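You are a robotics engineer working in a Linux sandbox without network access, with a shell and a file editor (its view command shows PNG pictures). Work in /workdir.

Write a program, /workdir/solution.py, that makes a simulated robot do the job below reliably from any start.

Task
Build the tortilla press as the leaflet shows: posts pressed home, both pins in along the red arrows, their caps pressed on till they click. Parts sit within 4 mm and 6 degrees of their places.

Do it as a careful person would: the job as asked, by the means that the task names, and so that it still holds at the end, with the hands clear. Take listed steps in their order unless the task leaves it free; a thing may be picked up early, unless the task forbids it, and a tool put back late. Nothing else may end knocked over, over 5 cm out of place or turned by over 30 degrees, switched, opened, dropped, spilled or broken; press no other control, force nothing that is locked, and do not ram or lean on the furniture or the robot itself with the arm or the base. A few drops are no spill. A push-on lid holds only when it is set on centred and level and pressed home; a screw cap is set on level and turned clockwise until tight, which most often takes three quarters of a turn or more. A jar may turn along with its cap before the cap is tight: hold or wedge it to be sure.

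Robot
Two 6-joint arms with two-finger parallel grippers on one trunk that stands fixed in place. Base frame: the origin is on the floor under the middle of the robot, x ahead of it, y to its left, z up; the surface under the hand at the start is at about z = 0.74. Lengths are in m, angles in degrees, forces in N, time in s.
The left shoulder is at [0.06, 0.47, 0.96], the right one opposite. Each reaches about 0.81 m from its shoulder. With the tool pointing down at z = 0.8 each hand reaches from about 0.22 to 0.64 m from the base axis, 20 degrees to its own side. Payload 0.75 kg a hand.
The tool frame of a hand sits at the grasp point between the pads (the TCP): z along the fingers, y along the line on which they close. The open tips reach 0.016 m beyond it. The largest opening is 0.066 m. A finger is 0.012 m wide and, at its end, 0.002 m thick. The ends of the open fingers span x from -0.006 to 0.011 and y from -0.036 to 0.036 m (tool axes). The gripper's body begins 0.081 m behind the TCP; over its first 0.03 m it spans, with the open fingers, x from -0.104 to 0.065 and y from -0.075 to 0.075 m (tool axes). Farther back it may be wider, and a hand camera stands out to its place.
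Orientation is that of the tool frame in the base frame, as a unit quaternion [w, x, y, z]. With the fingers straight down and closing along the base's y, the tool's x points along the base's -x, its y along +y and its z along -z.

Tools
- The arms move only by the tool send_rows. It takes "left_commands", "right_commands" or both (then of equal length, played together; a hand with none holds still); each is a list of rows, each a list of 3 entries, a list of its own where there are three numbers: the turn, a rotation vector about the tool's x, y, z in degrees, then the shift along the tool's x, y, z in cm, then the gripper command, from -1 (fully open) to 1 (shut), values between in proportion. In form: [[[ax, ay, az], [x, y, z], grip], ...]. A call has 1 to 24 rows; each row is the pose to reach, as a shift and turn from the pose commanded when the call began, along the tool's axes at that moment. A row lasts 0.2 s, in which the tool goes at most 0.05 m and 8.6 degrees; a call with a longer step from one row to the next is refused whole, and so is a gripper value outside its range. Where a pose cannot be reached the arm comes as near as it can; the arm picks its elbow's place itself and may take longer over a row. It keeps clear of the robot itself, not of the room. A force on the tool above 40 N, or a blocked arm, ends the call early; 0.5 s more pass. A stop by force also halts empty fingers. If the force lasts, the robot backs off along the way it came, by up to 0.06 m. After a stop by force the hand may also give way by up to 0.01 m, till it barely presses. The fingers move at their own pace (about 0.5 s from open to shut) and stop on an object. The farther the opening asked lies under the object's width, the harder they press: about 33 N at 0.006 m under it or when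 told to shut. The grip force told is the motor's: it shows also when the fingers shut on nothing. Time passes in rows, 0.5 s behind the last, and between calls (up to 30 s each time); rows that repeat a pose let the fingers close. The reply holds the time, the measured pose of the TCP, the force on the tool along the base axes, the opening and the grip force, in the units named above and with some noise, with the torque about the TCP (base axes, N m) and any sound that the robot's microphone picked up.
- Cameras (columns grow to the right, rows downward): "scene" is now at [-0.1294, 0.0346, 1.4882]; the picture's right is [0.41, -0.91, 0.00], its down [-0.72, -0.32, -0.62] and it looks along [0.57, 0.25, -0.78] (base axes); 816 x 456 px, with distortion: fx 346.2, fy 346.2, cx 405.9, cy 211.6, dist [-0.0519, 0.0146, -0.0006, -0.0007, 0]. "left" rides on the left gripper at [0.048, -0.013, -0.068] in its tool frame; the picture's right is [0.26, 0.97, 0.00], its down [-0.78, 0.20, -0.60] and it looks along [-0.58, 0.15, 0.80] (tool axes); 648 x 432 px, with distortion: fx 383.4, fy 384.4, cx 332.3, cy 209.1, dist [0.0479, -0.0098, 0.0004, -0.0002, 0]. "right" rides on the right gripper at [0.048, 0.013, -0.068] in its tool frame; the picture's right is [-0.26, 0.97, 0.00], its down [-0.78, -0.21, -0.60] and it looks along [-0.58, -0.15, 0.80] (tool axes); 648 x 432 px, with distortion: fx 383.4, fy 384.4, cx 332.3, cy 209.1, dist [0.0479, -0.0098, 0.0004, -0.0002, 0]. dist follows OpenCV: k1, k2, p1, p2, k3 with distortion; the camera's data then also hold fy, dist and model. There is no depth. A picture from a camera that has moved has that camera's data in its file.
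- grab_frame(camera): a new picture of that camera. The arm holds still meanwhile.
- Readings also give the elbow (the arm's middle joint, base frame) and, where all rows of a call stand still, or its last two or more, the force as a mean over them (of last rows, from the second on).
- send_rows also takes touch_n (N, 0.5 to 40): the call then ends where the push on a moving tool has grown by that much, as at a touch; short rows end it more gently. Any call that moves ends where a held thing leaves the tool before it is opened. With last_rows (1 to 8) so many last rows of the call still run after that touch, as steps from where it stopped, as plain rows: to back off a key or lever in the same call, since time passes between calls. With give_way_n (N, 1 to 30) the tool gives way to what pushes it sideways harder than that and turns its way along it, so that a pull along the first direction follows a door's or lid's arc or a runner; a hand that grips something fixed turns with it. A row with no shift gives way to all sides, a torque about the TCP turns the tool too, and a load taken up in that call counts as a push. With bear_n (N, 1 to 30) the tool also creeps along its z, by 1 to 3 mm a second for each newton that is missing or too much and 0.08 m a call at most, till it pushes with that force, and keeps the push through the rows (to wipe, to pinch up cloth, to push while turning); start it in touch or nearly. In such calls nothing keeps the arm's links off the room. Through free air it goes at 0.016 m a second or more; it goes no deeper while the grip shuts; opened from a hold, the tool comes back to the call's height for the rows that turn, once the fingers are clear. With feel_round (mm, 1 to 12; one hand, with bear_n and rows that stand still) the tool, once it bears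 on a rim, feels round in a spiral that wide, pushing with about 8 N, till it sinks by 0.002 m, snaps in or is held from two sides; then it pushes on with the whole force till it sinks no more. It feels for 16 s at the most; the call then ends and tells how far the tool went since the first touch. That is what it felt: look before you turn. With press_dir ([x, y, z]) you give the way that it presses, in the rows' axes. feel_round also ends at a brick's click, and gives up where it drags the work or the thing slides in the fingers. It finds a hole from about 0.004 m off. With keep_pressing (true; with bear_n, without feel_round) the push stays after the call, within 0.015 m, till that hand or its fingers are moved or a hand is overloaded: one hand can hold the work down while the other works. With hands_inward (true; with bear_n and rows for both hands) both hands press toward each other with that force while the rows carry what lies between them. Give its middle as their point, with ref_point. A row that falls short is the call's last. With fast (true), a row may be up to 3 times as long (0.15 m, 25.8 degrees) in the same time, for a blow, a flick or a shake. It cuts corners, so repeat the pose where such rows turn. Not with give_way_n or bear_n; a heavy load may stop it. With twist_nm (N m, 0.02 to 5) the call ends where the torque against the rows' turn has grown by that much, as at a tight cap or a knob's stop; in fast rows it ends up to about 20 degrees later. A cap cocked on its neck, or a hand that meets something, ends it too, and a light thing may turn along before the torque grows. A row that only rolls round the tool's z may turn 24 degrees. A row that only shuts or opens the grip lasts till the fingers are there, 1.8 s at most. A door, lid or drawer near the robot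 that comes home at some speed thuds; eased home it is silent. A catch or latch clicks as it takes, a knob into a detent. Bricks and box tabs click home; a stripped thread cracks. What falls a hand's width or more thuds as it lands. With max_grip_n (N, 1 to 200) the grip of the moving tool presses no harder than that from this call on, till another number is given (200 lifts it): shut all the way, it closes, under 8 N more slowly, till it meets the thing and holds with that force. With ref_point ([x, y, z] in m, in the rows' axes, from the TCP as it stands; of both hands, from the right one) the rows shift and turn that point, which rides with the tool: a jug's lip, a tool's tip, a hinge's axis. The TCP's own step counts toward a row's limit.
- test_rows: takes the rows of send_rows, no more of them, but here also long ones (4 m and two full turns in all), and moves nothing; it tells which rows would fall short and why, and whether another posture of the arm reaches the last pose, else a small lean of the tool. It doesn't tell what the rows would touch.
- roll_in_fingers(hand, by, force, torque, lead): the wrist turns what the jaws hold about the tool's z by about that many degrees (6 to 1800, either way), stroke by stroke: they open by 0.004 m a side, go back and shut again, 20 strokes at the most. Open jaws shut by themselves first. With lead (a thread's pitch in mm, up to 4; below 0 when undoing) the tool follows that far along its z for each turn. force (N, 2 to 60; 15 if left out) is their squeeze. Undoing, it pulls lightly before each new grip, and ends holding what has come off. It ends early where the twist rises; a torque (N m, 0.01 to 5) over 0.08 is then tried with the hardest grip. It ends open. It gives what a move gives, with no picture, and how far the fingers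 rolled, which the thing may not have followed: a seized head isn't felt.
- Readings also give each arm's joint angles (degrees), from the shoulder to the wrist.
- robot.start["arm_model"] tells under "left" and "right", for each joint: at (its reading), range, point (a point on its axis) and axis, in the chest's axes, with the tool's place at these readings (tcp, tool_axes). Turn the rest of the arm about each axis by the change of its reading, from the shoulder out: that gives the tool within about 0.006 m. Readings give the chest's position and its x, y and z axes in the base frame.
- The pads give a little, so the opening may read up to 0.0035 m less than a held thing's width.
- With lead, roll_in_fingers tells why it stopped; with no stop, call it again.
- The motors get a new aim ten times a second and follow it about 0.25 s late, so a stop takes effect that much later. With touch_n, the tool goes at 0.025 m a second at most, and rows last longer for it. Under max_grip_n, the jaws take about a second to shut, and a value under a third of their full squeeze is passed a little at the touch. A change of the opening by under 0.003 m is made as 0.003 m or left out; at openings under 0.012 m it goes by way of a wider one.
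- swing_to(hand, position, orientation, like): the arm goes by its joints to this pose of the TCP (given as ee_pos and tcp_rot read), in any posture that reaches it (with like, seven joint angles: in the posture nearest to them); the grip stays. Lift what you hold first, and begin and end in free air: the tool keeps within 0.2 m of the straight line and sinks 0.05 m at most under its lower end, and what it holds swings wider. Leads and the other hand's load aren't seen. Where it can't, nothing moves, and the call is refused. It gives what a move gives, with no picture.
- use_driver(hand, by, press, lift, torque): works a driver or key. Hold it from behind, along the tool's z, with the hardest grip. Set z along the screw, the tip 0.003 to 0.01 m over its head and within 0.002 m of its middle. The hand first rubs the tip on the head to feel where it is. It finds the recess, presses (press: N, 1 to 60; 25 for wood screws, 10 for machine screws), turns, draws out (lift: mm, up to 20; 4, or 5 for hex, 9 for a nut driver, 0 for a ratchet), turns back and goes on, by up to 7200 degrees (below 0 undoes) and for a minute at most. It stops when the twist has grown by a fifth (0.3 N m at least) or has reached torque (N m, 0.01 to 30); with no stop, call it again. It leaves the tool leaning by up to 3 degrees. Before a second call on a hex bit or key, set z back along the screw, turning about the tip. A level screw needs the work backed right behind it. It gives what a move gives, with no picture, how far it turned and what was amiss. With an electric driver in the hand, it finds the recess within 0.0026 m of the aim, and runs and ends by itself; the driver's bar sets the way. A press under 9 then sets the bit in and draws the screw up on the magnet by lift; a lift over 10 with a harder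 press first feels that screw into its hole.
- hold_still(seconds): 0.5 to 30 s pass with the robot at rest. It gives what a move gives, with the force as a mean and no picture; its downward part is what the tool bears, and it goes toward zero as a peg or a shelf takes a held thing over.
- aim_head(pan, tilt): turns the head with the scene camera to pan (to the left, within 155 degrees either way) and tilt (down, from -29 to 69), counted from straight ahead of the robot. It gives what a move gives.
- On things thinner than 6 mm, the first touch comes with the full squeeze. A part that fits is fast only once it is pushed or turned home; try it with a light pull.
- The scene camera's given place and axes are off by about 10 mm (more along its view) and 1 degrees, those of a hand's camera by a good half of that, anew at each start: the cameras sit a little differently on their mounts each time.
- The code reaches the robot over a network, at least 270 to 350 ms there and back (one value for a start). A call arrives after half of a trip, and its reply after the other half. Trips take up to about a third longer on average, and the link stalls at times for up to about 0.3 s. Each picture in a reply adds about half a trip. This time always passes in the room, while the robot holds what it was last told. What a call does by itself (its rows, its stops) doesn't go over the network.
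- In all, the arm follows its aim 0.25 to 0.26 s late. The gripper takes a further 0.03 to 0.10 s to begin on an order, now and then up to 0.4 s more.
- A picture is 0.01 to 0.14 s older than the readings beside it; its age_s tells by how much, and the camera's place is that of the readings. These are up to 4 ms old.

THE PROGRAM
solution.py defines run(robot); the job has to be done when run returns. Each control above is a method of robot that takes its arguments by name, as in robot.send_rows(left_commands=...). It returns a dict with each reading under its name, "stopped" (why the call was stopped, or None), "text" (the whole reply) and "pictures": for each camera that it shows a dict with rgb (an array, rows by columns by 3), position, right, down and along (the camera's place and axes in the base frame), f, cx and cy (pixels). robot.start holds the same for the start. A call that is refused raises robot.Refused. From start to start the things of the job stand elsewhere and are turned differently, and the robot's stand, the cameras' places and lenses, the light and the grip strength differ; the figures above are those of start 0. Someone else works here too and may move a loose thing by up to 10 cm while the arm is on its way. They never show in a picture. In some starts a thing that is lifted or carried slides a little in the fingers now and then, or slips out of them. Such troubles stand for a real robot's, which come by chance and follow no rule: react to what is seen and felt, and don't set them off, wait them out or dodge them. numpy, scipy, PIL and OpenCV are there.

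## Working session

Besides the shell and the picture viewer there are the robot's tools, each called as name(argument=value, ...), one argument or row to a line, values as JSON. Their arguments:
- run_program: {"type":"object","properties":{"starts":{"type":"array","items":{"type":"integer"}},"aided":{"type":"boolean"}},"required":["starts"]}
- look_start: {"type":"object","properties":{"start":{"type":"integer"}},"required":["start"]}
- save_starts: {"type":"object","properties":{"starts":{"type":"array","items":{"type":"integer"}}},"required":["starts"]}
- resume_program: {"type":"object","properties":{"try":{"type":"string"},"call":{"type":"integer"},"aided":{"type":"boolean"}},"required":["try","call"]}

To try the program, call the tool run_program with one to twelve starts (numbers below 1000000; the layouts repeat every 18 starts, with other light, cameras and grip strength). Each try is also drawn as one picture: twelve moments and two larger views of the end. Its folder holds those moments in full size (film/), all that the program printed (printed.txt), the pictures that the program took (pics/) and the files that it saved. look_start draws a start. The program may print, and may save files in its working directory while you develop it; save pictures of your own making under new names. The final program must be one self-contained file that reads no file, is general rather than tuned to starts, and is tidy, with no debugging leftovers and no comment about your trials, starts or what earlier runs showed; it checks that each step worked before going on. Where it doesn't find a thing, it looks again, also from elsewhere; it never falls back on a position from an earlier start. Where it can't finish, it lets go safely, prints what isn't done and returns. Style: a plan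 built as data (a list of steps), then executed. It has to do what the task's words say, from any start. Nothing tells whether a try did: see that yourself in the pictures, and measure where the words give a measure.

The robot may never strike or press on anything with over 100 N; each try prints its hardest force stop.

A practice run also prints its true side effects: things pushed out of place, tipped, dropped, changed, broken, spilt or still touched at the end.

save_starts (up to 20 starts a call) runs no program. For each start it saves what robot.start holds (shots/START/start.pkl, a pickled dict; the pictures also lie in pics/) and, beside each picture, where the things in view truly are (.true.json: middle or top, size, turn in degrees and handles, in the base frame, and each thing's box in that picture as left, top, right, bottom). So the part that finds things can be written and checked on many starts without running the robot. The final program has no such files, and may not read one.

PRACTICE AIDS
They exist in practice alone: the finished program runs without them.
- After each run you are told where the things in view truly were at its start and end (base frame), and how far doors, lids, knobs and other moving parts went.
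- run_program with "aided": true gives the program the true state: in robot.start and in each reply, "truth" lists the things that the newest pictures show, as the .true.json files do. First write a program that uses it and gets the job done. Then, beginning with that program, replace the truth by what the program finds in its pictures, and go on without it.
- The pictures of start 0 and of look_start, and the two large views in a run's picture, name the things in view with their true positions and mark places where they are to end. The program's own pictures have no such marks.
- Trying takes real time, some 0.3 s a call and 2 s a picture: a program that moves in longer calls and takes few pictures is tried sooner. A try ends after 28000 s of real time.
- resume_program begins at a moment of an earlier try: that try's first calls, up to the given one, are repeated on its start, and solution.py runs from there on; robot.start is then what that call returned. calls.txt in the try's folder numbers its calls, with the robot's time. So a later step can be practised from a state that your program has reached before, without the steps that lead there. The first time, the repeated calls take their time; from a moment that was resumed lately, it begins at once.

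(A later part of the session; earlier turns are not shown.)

run_program(
  starts=[27,28,29,30,31,32,33,34,35],
  aided=true,
)

```text
start 27: the program ran to its end; ended at 51 s after 31 calls; force stops 0; side effects: none; picture: runs/008_start27/film.png
truly, at the start (base frame, m): tortilla press base middle [0.526, -0.047, 0.757], turned 89.0 degrees; press plate middle [0.452, 0.201, 0.761], turned 94.0 degrees; lever middle [0.573, 0.355, 0.751], turned -88.0 degrees; steel pin middle [0.342, -0.244, 0.757], turned -1.0 degrees; steel pin middle [0.294, -0.244, 0.757], turned -1.0 degrees; short post middle [0.464, -0.196, 0.75], turned 55.0 degrees; short post middle [0.633, -0.203, 0.75], turned -107.0 degrees; tall post middle [0.542, -0.198, 0.75], turned 57.0 degrees; tall post middle [0.562, -0.377, 0.75], turned 89.0 degrees; red cap middle [0.341, -0.338, 0.756], turned -1.0 degrees; red cap middle [0.293, -0.338, 0.756], turned -1.0 degrees; pin rest middle [0.318, -0.27, 0.748], turned -91.0 degrees
truly, at the end (base frame, m): tortilla press base middle [0.526, -0.047, 0.757], turned 89.0 degrees; press plate middle [0.452, 0.201, 0.761], turned 94.0 degrees; lever middle [0.573, 0.355, 0.751], turned -88.0 degrees; steel pin middle [0.342, -0.244, 0.757], turned -1.0 degrees; steel pin middle [0.294, -0.244, 0.757], turned -1.0 degrees; short post middle [0.464, -0.196, 0.75], turned 55.0 degrees; short post middle [0.633, -0.203, 0.75], turned -107.0 degrees; tall post middle [0.542, -0.198, 0.75], turned 57.0 degrees; tall post middle [0.562, -0.377, 0.75], turned 89.0 degrees; red cap middle [0.341, -0.338, 0.756], turned -1.0 degrees; red cap middle [0.293, -0.338, 0.756], turned -1.0 degrees; pin rest middle [0.318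, -0.27, 0.748], turned -91.0 degrees

start 28: the program ran to its end; ended at 58 s after 31 calls; force stops 0; side effects: press lever pin is still touched; picture: runs/008_start28/film.png
truly, at the start (base frame, m): tortilla press base middle [0.542, -0.054, 0.757], turned -100.0 degrees; press plate middle [0.586, 0.206, 0.761], turned 156.0 degrees; lever middle [0.59, 0.388, 0.751], turned -83.0 degrees; steel pin middle [0.421, -0.265, 0.757], turned -17.0 degrees; steel pin middle [0.375, -0.251, 0.757], turned -17.0 degrees; short post middle [0.667, -0.348, 0.75], turned 13.0 degrees; short post middle [0.535, -0.339, 0.75], turned -1.0 degrees; tall post middle [0.529, -0.227, 0.75], turned 168.0 degrees; tall post middle [0.661, -0.244, 0.75], turned -156.0 degrees; red cap middle [0.394, -0.355, 0.756], turned -17.0 degrees; red cap middle [0.348, -0.341, 0.756], turned -17.0 degrees; pin rest middle [0.391, -0.283, 0.748], turned -107.0 degrees
truly, at the end (base frame, m): tortilla press base middle [0.542, -0.054, 0.757], turned -100.0 degrees; press plate middle [0.586, 0.206, 0.761], turned 156.0 degrees; lever middle [0.59, 0.388, 0.751], turned -83.0 degrees; steel pin middle [0.412, -0.263, 0.757], turned -13.0 degrees; steel pin middle [0.366, -0.253, 0.758], turned -178.0 degrees; short post middle [0.667, -0.348, 0.75], turned 13.0 degrees; short post middle [0.535, -0.339, 0.75], turned -1.0 degrees; tall post middle [0.529, -0.227, 0.75], turned 168.0 degrees; tall post middle [0.661, -0.244, 0.75], turned -156.0 degrees; red cap middle [0.391, -0.354, 0.756], turned -13.0 degrees; red cap middle [0.344, -0.343, 0.756], turned -13.0 degrees; pin rest middle [0.384, -0.283, 0.748], turned -103.0 degrees

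start 29: the program ran to its end; ended at 54 s after 30 calls; force stops 0; side effects: none; picture: runs/008_start29/film.png
truly, at the start (base frame, m): tortilla press base middle [0.511, 0.029, 0.757], turned -93.0 degrees; press plate middle [0.571, 0.23, 0.761], turned -90.0 degrees; lever middle [0.579, 0.424, 0.751], turned 120.0 degrees; steel pin middle [0.469, -0.21, 0.757], turned -8.0 degrees; steel pin middle [0.421, -0.203, 0.757], turned -8.0 degrees; short post middle [0.393, -0.102, 0.75], turned -15.0 degrees; short post middle [0.553, -0.336, 0.75], turned 144.0 degrees; tall post middle [0.685, -0.131, 0.75], turned 54.0 degrees; tall post middle [0.668, -0.224, 0.75], turned 7.0 degrees; red cap middle [0.455, -0.303, 0.756], turned -8.0 degrees; red cap middle [0.408, -0.296, 0.756], turned -8.0 degrees; pin rest middle [0.442, -0.233, 0.748], turned -98.0 degrees
truly, at the end (base frame, m): tortilla press base middle [0.511, 0.029, 0.757], turned -93.0 degrees; press plate middle [0.571, 0.23, 0.761], turned -90.0 degrees; lever middle [0.579, 0.424, 0.751], turned 120.0 degrees; steel pin middle [0.469, -0.21, 0.757], turned -8.0 degrees; steel pin middle [0.421, -0.203, 0.757], turned -8.0 degrees; short post middle [0.393, -0.102, 0.75], turned -15.0 degrees; short post middle [0.553, -0.336, 0.75], turned 144.0 degrees; tall post middle [0.682, -0.135, 0.75], turned 55.0 degrees; tall post middle [0.668, -0.224, 0.75], turned 7.0 degrees; red cap middle [0.455, -0.303, 0.756], turned -8.0 degrees; red cap middle [0.408, -0.296, 0.756], turned -8.0 degrees; pin rest middle [0.442, -0.233, 0.748], turned -98.0 degrees; leaflet middle [0.877, -0.064, 0.873], turned -89.0 degrees
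(side, name)
              ~~~~^^^^^^^^^^^^^^^^^^^^^^^^^^^^^^^^^^^^^^^^^^^^^^^^
  File "solution.py", line 1139, in best
    k = cost.argmin(); say('best', side, len(q), q[k].round(), c[k].round(3), cost[k].round(2)); return q[k], T[i[k]], i[k]
ValueError: attempt to get argmin of an empty sequence

start 30: the program ran to its end; ended at 71 s after 38 calls; force stops 0; side effects: none; picture: runs/008_start30/film.png
truly, at the start (base frame, m): tortilla press base middle [0.411, 0.021, 0.757], turned -91.0 degrees; press plate middle [0.496, 0.238, 0.761], turned -81.0 degrees; lever middle [0.51, 0.428, 0.751], turned -82.0 degrees; steel pin middle [0.412, -0.149, 0.757], turned 15.0 degrees; steel pin middle [0.366, -0.161, 0.757], turned 15.0 degrees; short post middle [0.492, -0.341, 0.75], turned 3.0 degrees; short post middle [0.385, -0.372, 0.75], turned 116.0 degrees; tall post middle [0.254, -0.166, 0.75], turned -77.0 degrees; tall post middle [0.665, -0.19, 0.75], turned 21.0 degrees; red cap middle [0.436, -0.24, 0.756], turned 15.0 degrees; red cap middle [0.39, -0.252, 0.756], turned 15.0 degrees; pin rest middle [0.396, -0.18, 0.748], turned -75.0 degrees
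truly, at the end (base frame, m): tortilla press base middle [0.411, 0.021, 0.757], turned -91.0 degrees; press plate middle [0.496, 0.238, 0.761], turned -81.0 degrees; lever middle [0.51, 0.428, 0.751], turned -82.0 degrees; steel pin middle [0.412, -0.149, 0.757], turned 15.0 degrees; steel pin middle [0.366, -0.161, 0.757], turned 15.0 degrees; short post middle [0.492, -0.341, 0.75], turned 3.0 degrees; short post middle [0.385, -0.372, 0.75], turned 116.0 degrees; tall post middle [0.254, -0.166, 0.75], turned -77.0 degrees; tall post middle [0.577, -0.23, 0.75], turned 22.0 degrees; red cap middle [0.436, -0.24, 0.756], turned 15.0 degrees; red cap middle [0.39, -0.252, 0.756], turned 15.0 degrees; pin rest middle [0.396, -0.18, 0.748], turned -75.0 degrees; leaflet middle [0.76, 0.093, 0.873], turned -91.0 degrees

start 31: the program ran to its end; ended at 66 s after 41 calls; force stops 0; side effects: none; picture: runs/008_start31/film.png
truly, at the start (base frame, m): tortilla press base middle [0.376, -0.049, 0.757], turned -106.0 degrees; press plate middle [0.355, 0.207, 0.761], turned -98.0 degrees; lever middle [0.392, 0.418, 0.751], turned -62.0 degrees; steel pin middle [0.365, -0.259, 0.757], turned -6.0 degrees; steel pin middle [0.317, -0.254, 0.757], turned -6.0 degrees; short post middle [0.449, -0.247, 0.75], turned 167.0 degrees; short post middle [0.469, -0.45, 0.75], turned -171.0 degrees; tall post middle [0.361, -0.453, 0.75], turned -177.0 degrees; tall post middle [0.564, -0.284, 0.75], turned 131.0 degrees; red cap middle [0.354, -0.352, 0.756], turned -6.0 degrees; red cap middle [0.306, -0.347, 0.756], turned -6.0 degrees; pin rest middle [0.339, -0.282, 0.748], turned -96.0 degrees
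truly, at the end (base frame, m): tortilla press base middle [0.376, -0.049, 0.757], turned -106.0 degrees; press plate middle [0.355, 0.207, 0.761], turned -98.0 degrees; lever middle [0.392, 0.418, 0.751], turned -62.0 degrees; steel pin middle [0.365, -0.259, 0.757], turned -6.0 degrees; steel pin middle [0.317, -0.254, 0.757], turned -6.0 degrees; short post middle [0.449, -0.247, 0.75], turned 167.0 degrees; short post middle [0.469, -0.45, 0.75], turned -171.0 degrees; tall post middle [0.361, -0.453, 0.75], turned -177.0 degrees; tall post middle [0.564, -0.284, 0.75], turned 131.0 degrees; red cap middle [0.354, -0.352, 0.756], turned -6.0 degrees; red cap middle [0.306, -0.347, 0.756], turned -6.0 degrees; pin rest middle [0.339, -0.282, 0.748], turned -96.0 degrees; leaflet middle [0.783, -0.149, 0.873], turned -85.0 degrees

start 32: the program ran to its end; ended at 67 s after 38 calls; force stops 0; side effects: none; picture: runs/008_start32/film.png
truly, at the start (base frame, m): tortilla press base middle [0.349, 0.084, 0.757], turned -93.0 degrees; press plate middle [0.392, 0.285, 0.761], turned -91.0 degrees; lever middle [0.419, 0.524, 0.751], turned -40.0 degrees; steel pin middle [0.285, -0.167, 0.757], turned 2.0 degrees; steel pin middle [0.237, -0.169, 0.757], turned 2.0 degrees; short post middle [0.578, -0.008, 0.75], turned 17.0 degrees; short post middle [0.323, -0.058, 0.75], turned 0.0 degrees; tall post middle [0.484, -0.212, 0.75], turned -19.0 degrees; tall post middle [0.43, -0.1, 0.75], turned -170.0 degrees; red cap middle [0.288, -0.261, 0.756], turned 2.0 degrees; red cap middle [0.24, -0.263, 0.756], turned 2.0 degrees; pin rest middle [0.263, -0.194, 0.748], turned -88.0 degrees; leaflet middle [0.751, -0.062, 0.873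], turned -90.0 degrees
truly, at the end (base frame, m): tortilla press base middle [0.349, 0.084, 0.757], turned -93.0 degrees; press plate middle [0.392, 0.285, 0.761], turned -91.0 degrees; lever middle [0.419, 0.524, 0.751], turned -40.0 degrees; steel pin middle [0.285, -0.167, 0.757], turned 2.0 degrees; steel pin middle [0.237, -0.169, 0.757], turned 2.0 degrees; short post middle [0.5, -0.082, 0.75], turned 17.0 degrees; short post middle [0.323, -0.058, 0.75], turned 0.0 degrees; tall post middle [0.484, -0.212, 0.75], turned -19.0 degrees; tall post middle [0.422, -0.104, 0.75], turned -166.0 degrees; red cap middle [0.288, -0.261, 0.756], turned 2.0 degrees; red cap middle [0.24, -0.263, 0.756], turned 2.0 degrees; leaflet middle [0.751, -0.062, 0.873], turned -90.0 degrees; pin rest middle [0.263, -0.194, 0.748], turned -88.0 degrees

start 33: the program ran to its end; ended at 32 s after 19 calls; force stops 0; side effects: none; picture: runs/008_start33/film.png
truly, at the start (base frame, m): tortilla press base middle [0.492, 0.063, 0.757], turned 98.0 degrees; press plate middle [0.489, 0.279, 0.761], turned -88.0 degrees; lever middle [0.478, 0.464, 0.751], turned -86.0 degrees; steel pin middle [0.352, -0.126, 0.757], turned 18.0 degrees; steel pin middle [0.306, -0.141, 0.757], turned 18.0 degrees; short post middle [0.514, -0.127, 0.75], turned 172.0 degrees; short post middle [0.495, -0.264, 0.75], turned -92.0 degrees; tall post middle [0.617, -0.255, 0.75], turned 128.0 degrees; tall post middle [0.411, -0.356, 0.75], turned -134.0 degrees; red cap middle [0.381, -0.215, 0.756], turned 18.0 degrees; red cap middle [0.336, -0.23, 0.756], turned 18.0 degrees; pin rest middle [0.338, -0.158, 0.748], turned -72.0 degrees
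truly, at the end (base frame, m): tortilla press base middle [0.492, 0.063, 0.757], turned 98.0 degrees; press plate middle [0.489, 0.279, 0.761], turned -88.0 degrees; lever middle [0.478, 0.464, 0.751], turned -86.0 degrees; steel pin middle [0.352, -0.126, 0.757], turned 18.0 degrees; steel pin middle [0.306, -0.141, 0.757], turned 18.0 degrees; short post middle [0.514, -0.127, 0.75], turned 172.0 degrees; short post middle [0.495, -0.264, 0.75], turned -92.0 degrees; tall post middle [0.617, -0.255, 0.75], turned 128.0 degrees; tall post middle [0.411, -0.356, 0.75], turned -134.0 degrees; red cap middle [0.381, -0.215, 0.756], turned 18.0 degrees; red cap middle [0.336, -0.23, 0.756], turned 18.0 degrees

start 34: the program ran to its end; ended at 66 s after 41 calls; force stops 0; side effects: none; picture: runs/008_start34/film.png
truly, at the start (base frame, m): tortilla press base middle [0.402, 0.14, 0.757], turned 90.0 degrees; press plate middle [0.451, 0.35, 0.761], turned -86.0 degrees; lever middle [0.353, 0.522, 0.751], turned -77.0 degrees; steel pin middle [0.396, -0.087, 0.757], turned -15.0 degrees; steel pin middle [0.349, -0.074, 0.757], turned -15.0 degrees; short post middle [0.535, -0.019, 0.75], turned -42.0 degrees; short post middle [0.549, -0.164, 0.75], turned 124.0 degrees; tall post middle [0.254, -0.047, 0.75], turned -100.0 degrees; tall post middle [0.433, -0.257, 0.75], turned 161.0 degrees; red cap middle [0.371, -0.178, 0.756], turned -15.0 degrees; red cap middle [0.325, -0.165, 0.756], turned -15.0 degrees; pin rest middle [0.366, -0.106, 0.748], turned -105.0 degrees
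truly, at the end (base frame, m): tortilla press base middle [0.402, 0.14, 0.757], turned 90.0 degrees; press plate middle [0.451, 0.35, 0.761], turned -86.0 degrees; lever middle [0.353, 0.522, 0.751], turned -77.0 degrees; steel pin middle [0.396, -0.087, 0.757], turned -15.0 degrees; steel pin middle [0.349, -0.074, 0.757], turned -15.0 degrees; short post middle [0.535, -0.019, 0.75], turned -42.0 degrees; short post middle [0.549, -0.164, 0.75], turned 124.0 degrees; tall post middle [0.254, -0.047, 0.75], turned -100.0 degrees; tall post middle [0.433, -0.257, 0.75], turned 161.0 degrees; red cap middle [0.371, -0.178, 0.756], turned -15.0 degrees; red cap middle [0.325, -0.165, 0.756], turned -15.0 degrees; pin rest middle [0.366, -0.106, 0.748], turned -105.0 degrees; leaflet middle [0.755, 0.191, 0.873], turned -77.0 degrees

start 35: the program ran to its end; ended at 35 s after 19 calls; force stops 0; side effects: none; picture: runs/008_start35/film.png
truly, at the start (base frame, m): tortilla press base middle [0.434, -0.102, 0.757], turned -97.0 degrees; press plate middle [0.428, 0.142, 0.761], turned -98.0 degrees; lever middle [0.422, 0.318, 0.751], turned -74.0 degrees; steel pin middle [0.398, -0.284, 0.757], turned 4.0 degrees; steel pin middle [0.35, -0.287, 0.757], turned 4.0 degrees; short post middle [0.638, -0.157, 0.75], turned 171.0 degrees; short post middle [0.501, -0.346, 0.75], turned -32.0 degrees; tall post middle [0.612, -0.407, 0.75], turned 14.0 degrees; tall post middle [0.362, -0.475, 0.75], turned 58.0 degrees; red cap middle [0.404, -0.378, 0.756], turned 4.0 degrees; red cap middle [0.357, -0.381, 0.756], turned 4.0 degrees; pin rest middle [0.376, -0.312, 0.748], turned -86.0 degrees
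truly, at the end (base frame, m): tortilla press base middle [0.434, -0.102, 0.757], turned -97.0 degrees; press plate middle [0.428, 0.142, 0.761], turned -98.0 degrees; lever middle [0.422, 0.318, 0.751], turned -74.0 degrees; steel pin middle [0.398, -0.284, 0.757], turned 4.0 degrees; steel pin middle [0.35, -0.287, 0.757], turned 4.0 degrees; short post middle [0.638, -0.157, 0.75], turned 171.0 degrees; short post middle [0.501, -0.346, 0.75], turned -32.0 degrees; tall post middle [0.612, -0.407, 0.75], turned 14.0 degrees; tall post middle [0.362, -0.475, 0.75], turned 58.0 degrees; red cap middle [0.404, -0.378, 0.756], turned 4.0 degrees; red cap middle [0.357, -0.381, 0.756], turned 4.0 degrees; pin rest middle [0.376, -0.312, 0.748], turned -86.0 degrees
```

```bash
cd /workdir/runs && for s in 007_start19 007_start22 008_start28 008_start29 008_start30; do echo == $s; grep -v -E 'unseen|True seen' $s/log.txt | cut -c1-260 | head -70; done
```

```text
== 007_start19
base 0.34919761188774917 0.6682459375326091
best right 2 [ 34.  25.  96.  27.  48. -72.] 0.05 0.76
line [-1.6 -1.   0. ] settle 1 0.44 [-0.2  0.3  0.5] 8mm [-0.4  0.6  1.2]
best right 2 [ 32.  29.  90.  31.  49. -76.] 0.05 0.06
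line [0.8 0.7 1. ] settle 6 0.46 [-0.3 -0.1  0.3] 8mm [ 1.3  0.4 -0.5]
best right 1 [ 64.  24.  94.   5.  53. 151.] 0.03 0.52
line [0.7 1.  0.9] settle 1 0.56 [ 0.1 -0.3  0.6] 8mm [ 0.2 -0.3 -0. ]
best right 2 [  47.   10.  128. -114.  -28.   81.] 0.042 0.53
line [0.1 0.3 1.5] settle 0 0.51 [0.1 0.3 1.5] 8mm [-0.8 -0.   0.4]
best right 1 [ 47.  49.  49.   1.  80. -44.] 0.05 0.8
line [-2.8  0.3 -2.8] settle 2 0.46 [ 0.5  0.1 -0.1] 8mm [ 0.2  0.1 -0.6]
best right 2 [ 43.  39.  70.  14.  60. 127.] 0.05 0.35
line [-1.3 -0.1  1.2] settle 8 0.72 [-0.7  0.1  0.7] 8mm [-0.5 -0.  -1.6]
best right 2 [ 39.  16. 115.  52.  35.  90.] 0.05 0.41
line [ 1.2 -0.1  0.3] settle 1 0.52 [-0.4  0.3  0.4] 8mm [-0.3  0.8  1.8]
best right 1 [ 44.  27.  89.   9.  57. 130.] 0.05 0.28
line [-0.5 -1.5 -1.2] settle 1 0.42 [ 0.1 -0.3 -1. ] 8mm [ 0.5 -0.1  1.9]
best right 1 [ 47.  39.  67.   6.  67. -45.] 0.05 0.36
line [-0.9 -0.6 -1.2] settle 8 0.75 [0.4 0.5 1.3] 8mm [ 0.3  1.2 -1.2]
best right 2 [ 51.   8. 130.  69.  25.  81.] 0.031 0.62
line [1.1 2.  1.3] settle 1 0.59 [ 0.6 -0.1 -0.6] 8mm [-0.7 -0.6 -0.6]
[[ 0.0304 -0.0305 -0.0678 -0.0226  0.0634  0.0226]
 [ 0.0877 -0.0385 -0.1389 -0.0715  0.1364  0.0578]
 [ 0.0186 -0.0684 -0.0983 -0.0077  0.0854  0.0214]]
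== 007_start22
base 0.42082532419687313 0.5174675692175587
best right 4 [41. 22. 99. 79. 42. 75.] 0.05 0.8
best left 4 [ 35.  14. 105.  75.  47.  77.] 0.05 0.7
near [-1.   1.1 -0.4 -0.1 -0.2 -0.2] [ 0.0419 -0.0012  0.047 ] [0.0232]
near [-0.8  1.  -0.2 -0.2  0.  -0.2] [ 0.0244 -0.0012  0.0367] [0.0066]
near [-1.   0.4 -0.9 -0.3 -0.1 -0.1] [ 0.0161 -0.0006  0.0322] [-0.0001]
best left 4 [ 32.  21. 114. 107.  60. 133.] 0.05 0.17
cross [-1.5 -1.1 -0.5  0.1  0.1 -0.4] [ 0.028  -0.0067  0.0433] [0.017]
cross [-1.3  0.2 -0.4 -0.  -0.  -0.2] [ 0.0161 -0.0065  0.027 ] [0.0082]
cross [-0.2  0.3 -0.9 -0.1  0.2 -0.1] [ 0.01   -0.0053  0.0196] [0.0075]
cross [-1.2 -2.1 -0.5  0.1  0.  -0.2] [ 0.0046 -0.0063  0.017 ] [0.0055]
== 008_start28
base 0.5438781961928904 0.6350028121725653
best right 3 [25. 29. 97. 11. 79.  6.] 0.05 0.73
best right 3 [ 43.  14. 137. -40.  19.  65.] 0.015 0.74
best right 3 [   9.   21.  124. -148.  -37.   59.] 0.004 10.49
best right 2 [ 49.  32. 108. -29.  51. 114.] -0.005 10.61
#31 right rest: False seen 172 share 0.13 surp 0.5 moved [-0.3 -0.2 -0.6 -0.1  0.1  0.1]
#31 right pin 1: False seen 127 share 0.46 surp 8.1 moved [-0.  -0.5 -1.  -0.1 -0.9  0.5]
#31 right pin 2: False seen 234 share 0.20 surp 1.4 moved [ 0.3 -0.9 -0.6 -0.1  0.1 -0.1]
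== 008_start29
base 0.5121573067280355 0.733714394640223
best right 1 [29. 56. 59. -0. 17.  0.] 0.028 1.51
#27 t=47.5 touch p [ 0.6791 -0.1333  0.7783] q-aim [ 0.04  0.93  0.32  0.18 -0.91 -0.19] F [-0.1, 0.2, 5.0] tau [ 0.17 -3.74 -2.28 -0.01 -0.97 -0.02] op 0.0 25.6
#28 t=50.6 dragged p [ 0.6198 -0.1658  0.7621] q-aim [ 0.04  1.67  0.07 -1.57  0.43  1.84] F [1.9, 1.0, -0.9] tau [-0.04  0.31 -0.23  0.05  0.    0.05] op 0.0 26.0
post moved [ 0.  -0.1  4.3  0.4 -0.  -0. ]
Traceback (most recent call last):
  File "solution.py", line 1212, in run
    if far > .67: exp_drag(rig)
                  ~~~~~~~~^^^^^
  File "solution.py", line 1165, in exp_drag
    q, T, _ = best(rig, side, (pose(None, P + .04 * Z) @ G)[None]); rig.go(side, q); rig.look(side, name)
              ~~~~^^^^^^^^^^^^^^^^^^^^^^^^^^^^^^^^^^^^^^^^^^^^^^^^
  File "solution.py", line 1139, in best
    k = cost.argmin(); say('best', side, len(q), q[k].round(), c[k].round(3), cost[k].round(2)); return q[k], T[i[k]], i[k]
ValueError: attempt to get argmin of an empty sequence

== 008_start30
base 0.40889613257395596 0.6911438197583487
best right 1 [25. 48. 77. -0.  7.  0.] 0.029 1.85
#26 t=47.9 touch p [ 0.6566 -0.1942  0.78  ] q-aim [ 0.08  0.57  0.   -1.88  0.59  1.86] F [-1.7, -0.4, 3.3] tau [ 0.25 -1.76 -0.62 -0.04 -0.17 -0.04] op 0.0 26.4
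#27 t=51.0 dragged p [ 0.6018 -0.221   0.7752] q-aim [-0.11  0.76 -0.22 -1.32 -0.11  0.99] F [2.9, 1.0, 3.4] tau [-0.22 -2.53 -2.21  0.05 -0.85  0.03] op 0.0 25.8
post moved [-0.1 -2.1 36.6  1.4 -0.   0. ]
best right 1 [25. 49. 64.  0. 42. -0.] 0.032 0.3
#35 t=64.3 touch p [ 0.6303 -0.2084  0.7797] q-aim [-0.17  1.03 -0.06  0.19  0.01 -0.33] F [3.8, 1.8, 6.0] tau [-0.   -4.28 -3.21  0.05 -1.04  0.04] op 0.0 25.4
#36 t=67.7 dragged p [ 0.5737 -0.2324  0.7795] q-aim [ 0.06  0.56  0.06 -0.1  -0.43  0.36] F [2.2, 0.7, 6.4] tau [-0.19 -4.21 -3.08 -0.   -1.14  0.03] op 0.0 25.0
post moved [-0.1 -0.9 61.7 -0.2  0.  -0. ]
```

```bash
cd /workdir/runs && ls 008_start27 008_start27/pics; cat ../dev/mont.py; python3 ../dev/mont.py /tmp/m1.png 3 0.8 $(for s in 007_start18 007_start19 007_start21 007_start24 007_start26 008_start28 008_start29 008_start32 008_start34; do ls $s/pics/*scene.png | sed -n 2p; done)
```

```text
008_start27:
calls.txt
film
film.png
log.pkl
log.txt
pics
printed.txt
solution.py
truth.pkl
v0005.jpg
v0007.jpg
v0009.jpg
v0011.jpg
v0014.jpg
v0016.jpg
v0018.jpg
v0021.jpg
v0023.jpg
v0027.jpg
v0031.jpg

008_start27/pics:
000_left.json
000_left.png
000_right.json
000_right.png
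000_scene.json
000_scene.png
005_scene.json
005_scene.png
006_scene.json
006_scene.png
008_left.json
008_left.png
011_left.json
011_left.png
013_left.json
013_left.png
017_right.json
017_right.png
020_right.json
020_right.png
022_right.json
022_right.png
026_right.json
026_right.png
029_right.json
029_right.png
034_right.json
034_right.png
039_right.json
039_right.png
import cv2,sys,numpy as np,os
def mont(fs,out,cols=2,scale=1,rot=True):
    ims=[]
    for f in fs:
        im=cv2.imread(f) if isinstance(f,str) else f
        if rot and isinstance(f,str) and "scene" not in f and not f.endswith("jpg"): im=cv2.rotate(im,cv2.ROTATE_180)
        im=cv2.resize(im,None,fx=scale,fy=scale,interpolation=cv2.INTER_AREA if scale<1 else cv2.INTER_CUBIC)
        if isinstance(f,str): cv2.putText(im,os.path.basename(f)[:-4],(3,14),0,.5,(0,255,255),1)
        ims.append(im)
    H=max(i.shape[0] for i in ims);W=max(i.shape[1] for i in ims)
    ims=[np.pad(i,((0,H-i.shape[0]),(0,W-i.shape[1]),(0,0))) for i in ims]
    while len(ims)%cols: ims.append(ims[0]*0)
    cv2.imwrite(out,np.vstack([np.hstack(ims[i:i+cols]) for i in range(0,len(ims),cols)]))
if __name__=='__main__':
    mont(sys.argv[4:],sys.argv[1],int(sys.argv[2]),float(sys.argv[3]))
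```

View /tmp/m1.png

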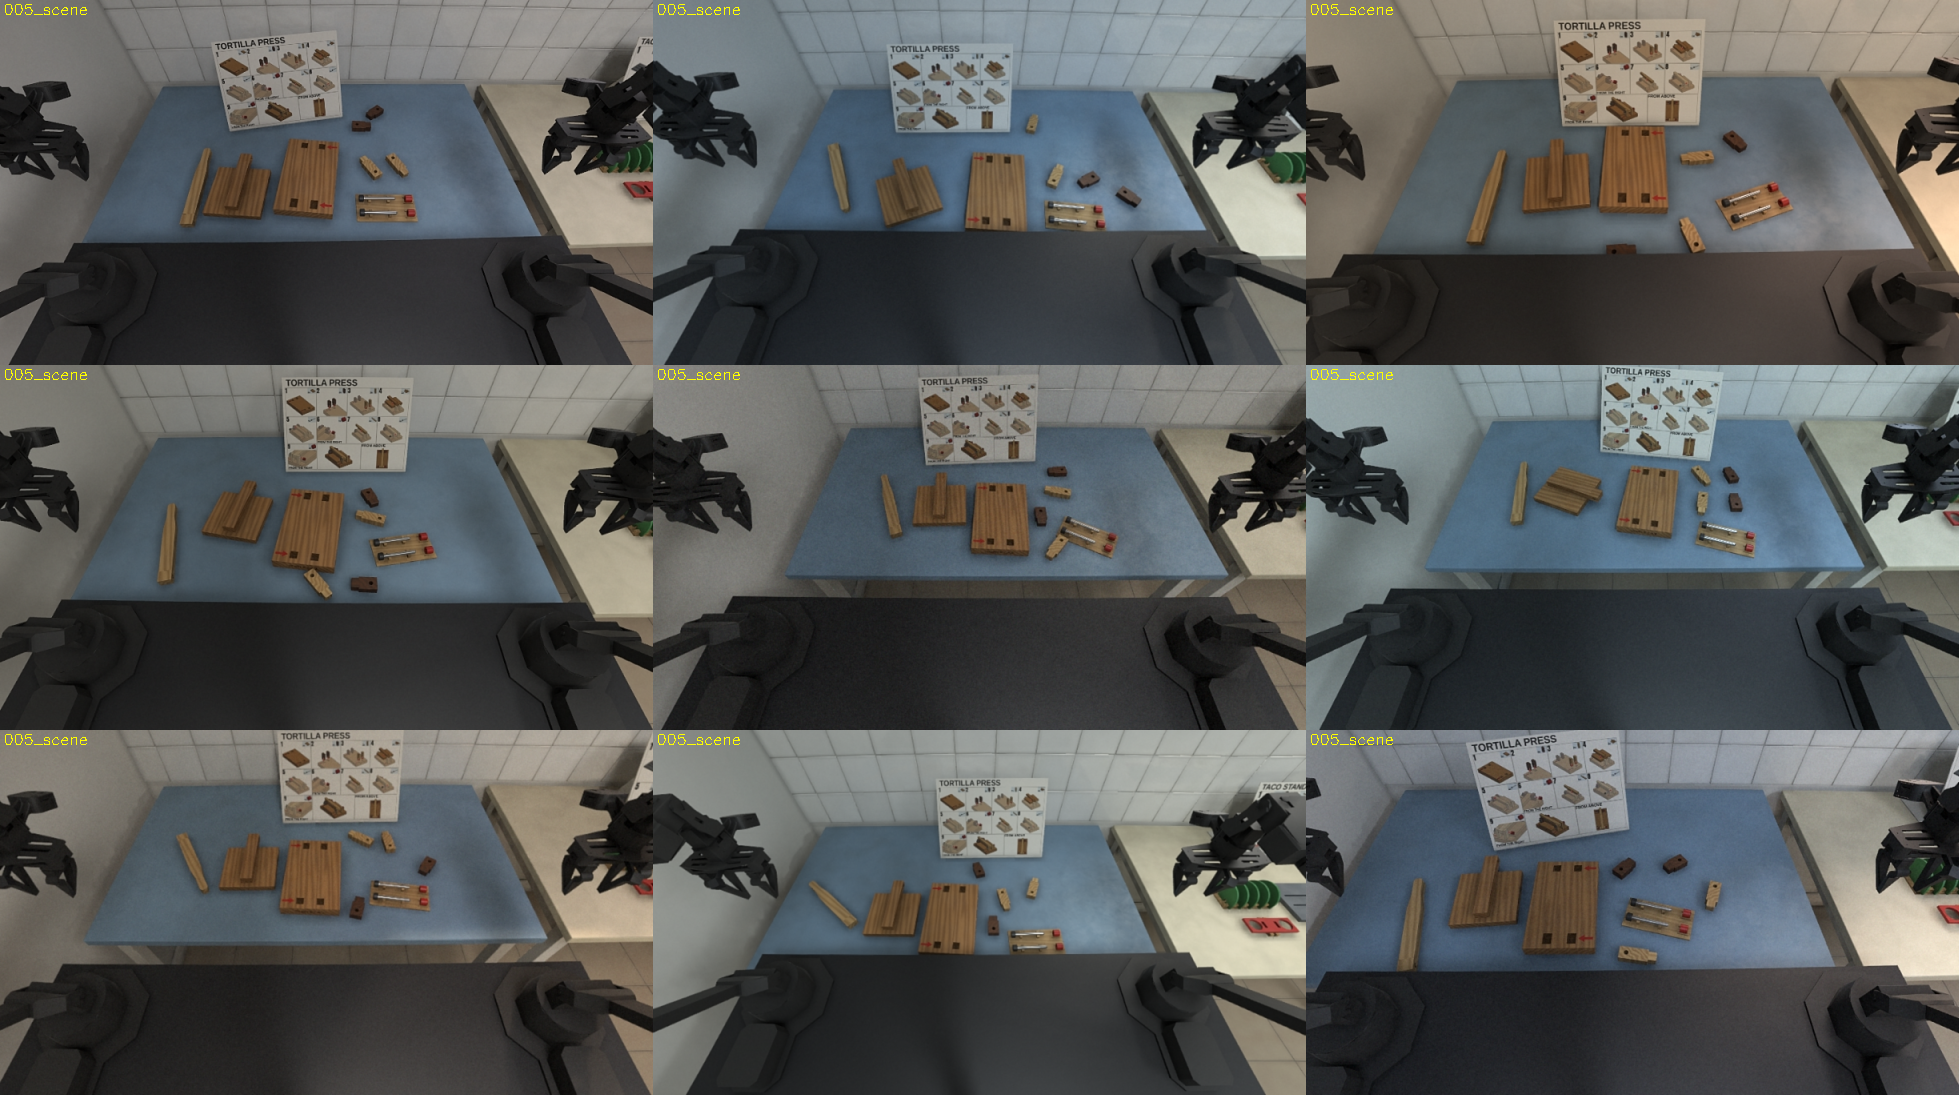

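```bash
cd /workdir/runs && python3 ../dev/mont.py /tmp/m1.png 2 1.3 008_start27/pics/0{26,29,34,39}_right.png; ls 007_start22/pics | grep png | tail -8; python3 ../dev/mont.py /tmp/m2.png 3 0.8 $(ls 007_start22/pics/*.png | tail -7 | grep -v scene)
```

```text
022_right.png
031_left.png
032_right.png
034_scene.png
039_left.png
040_right.png
049_left.png
050_right.png
```

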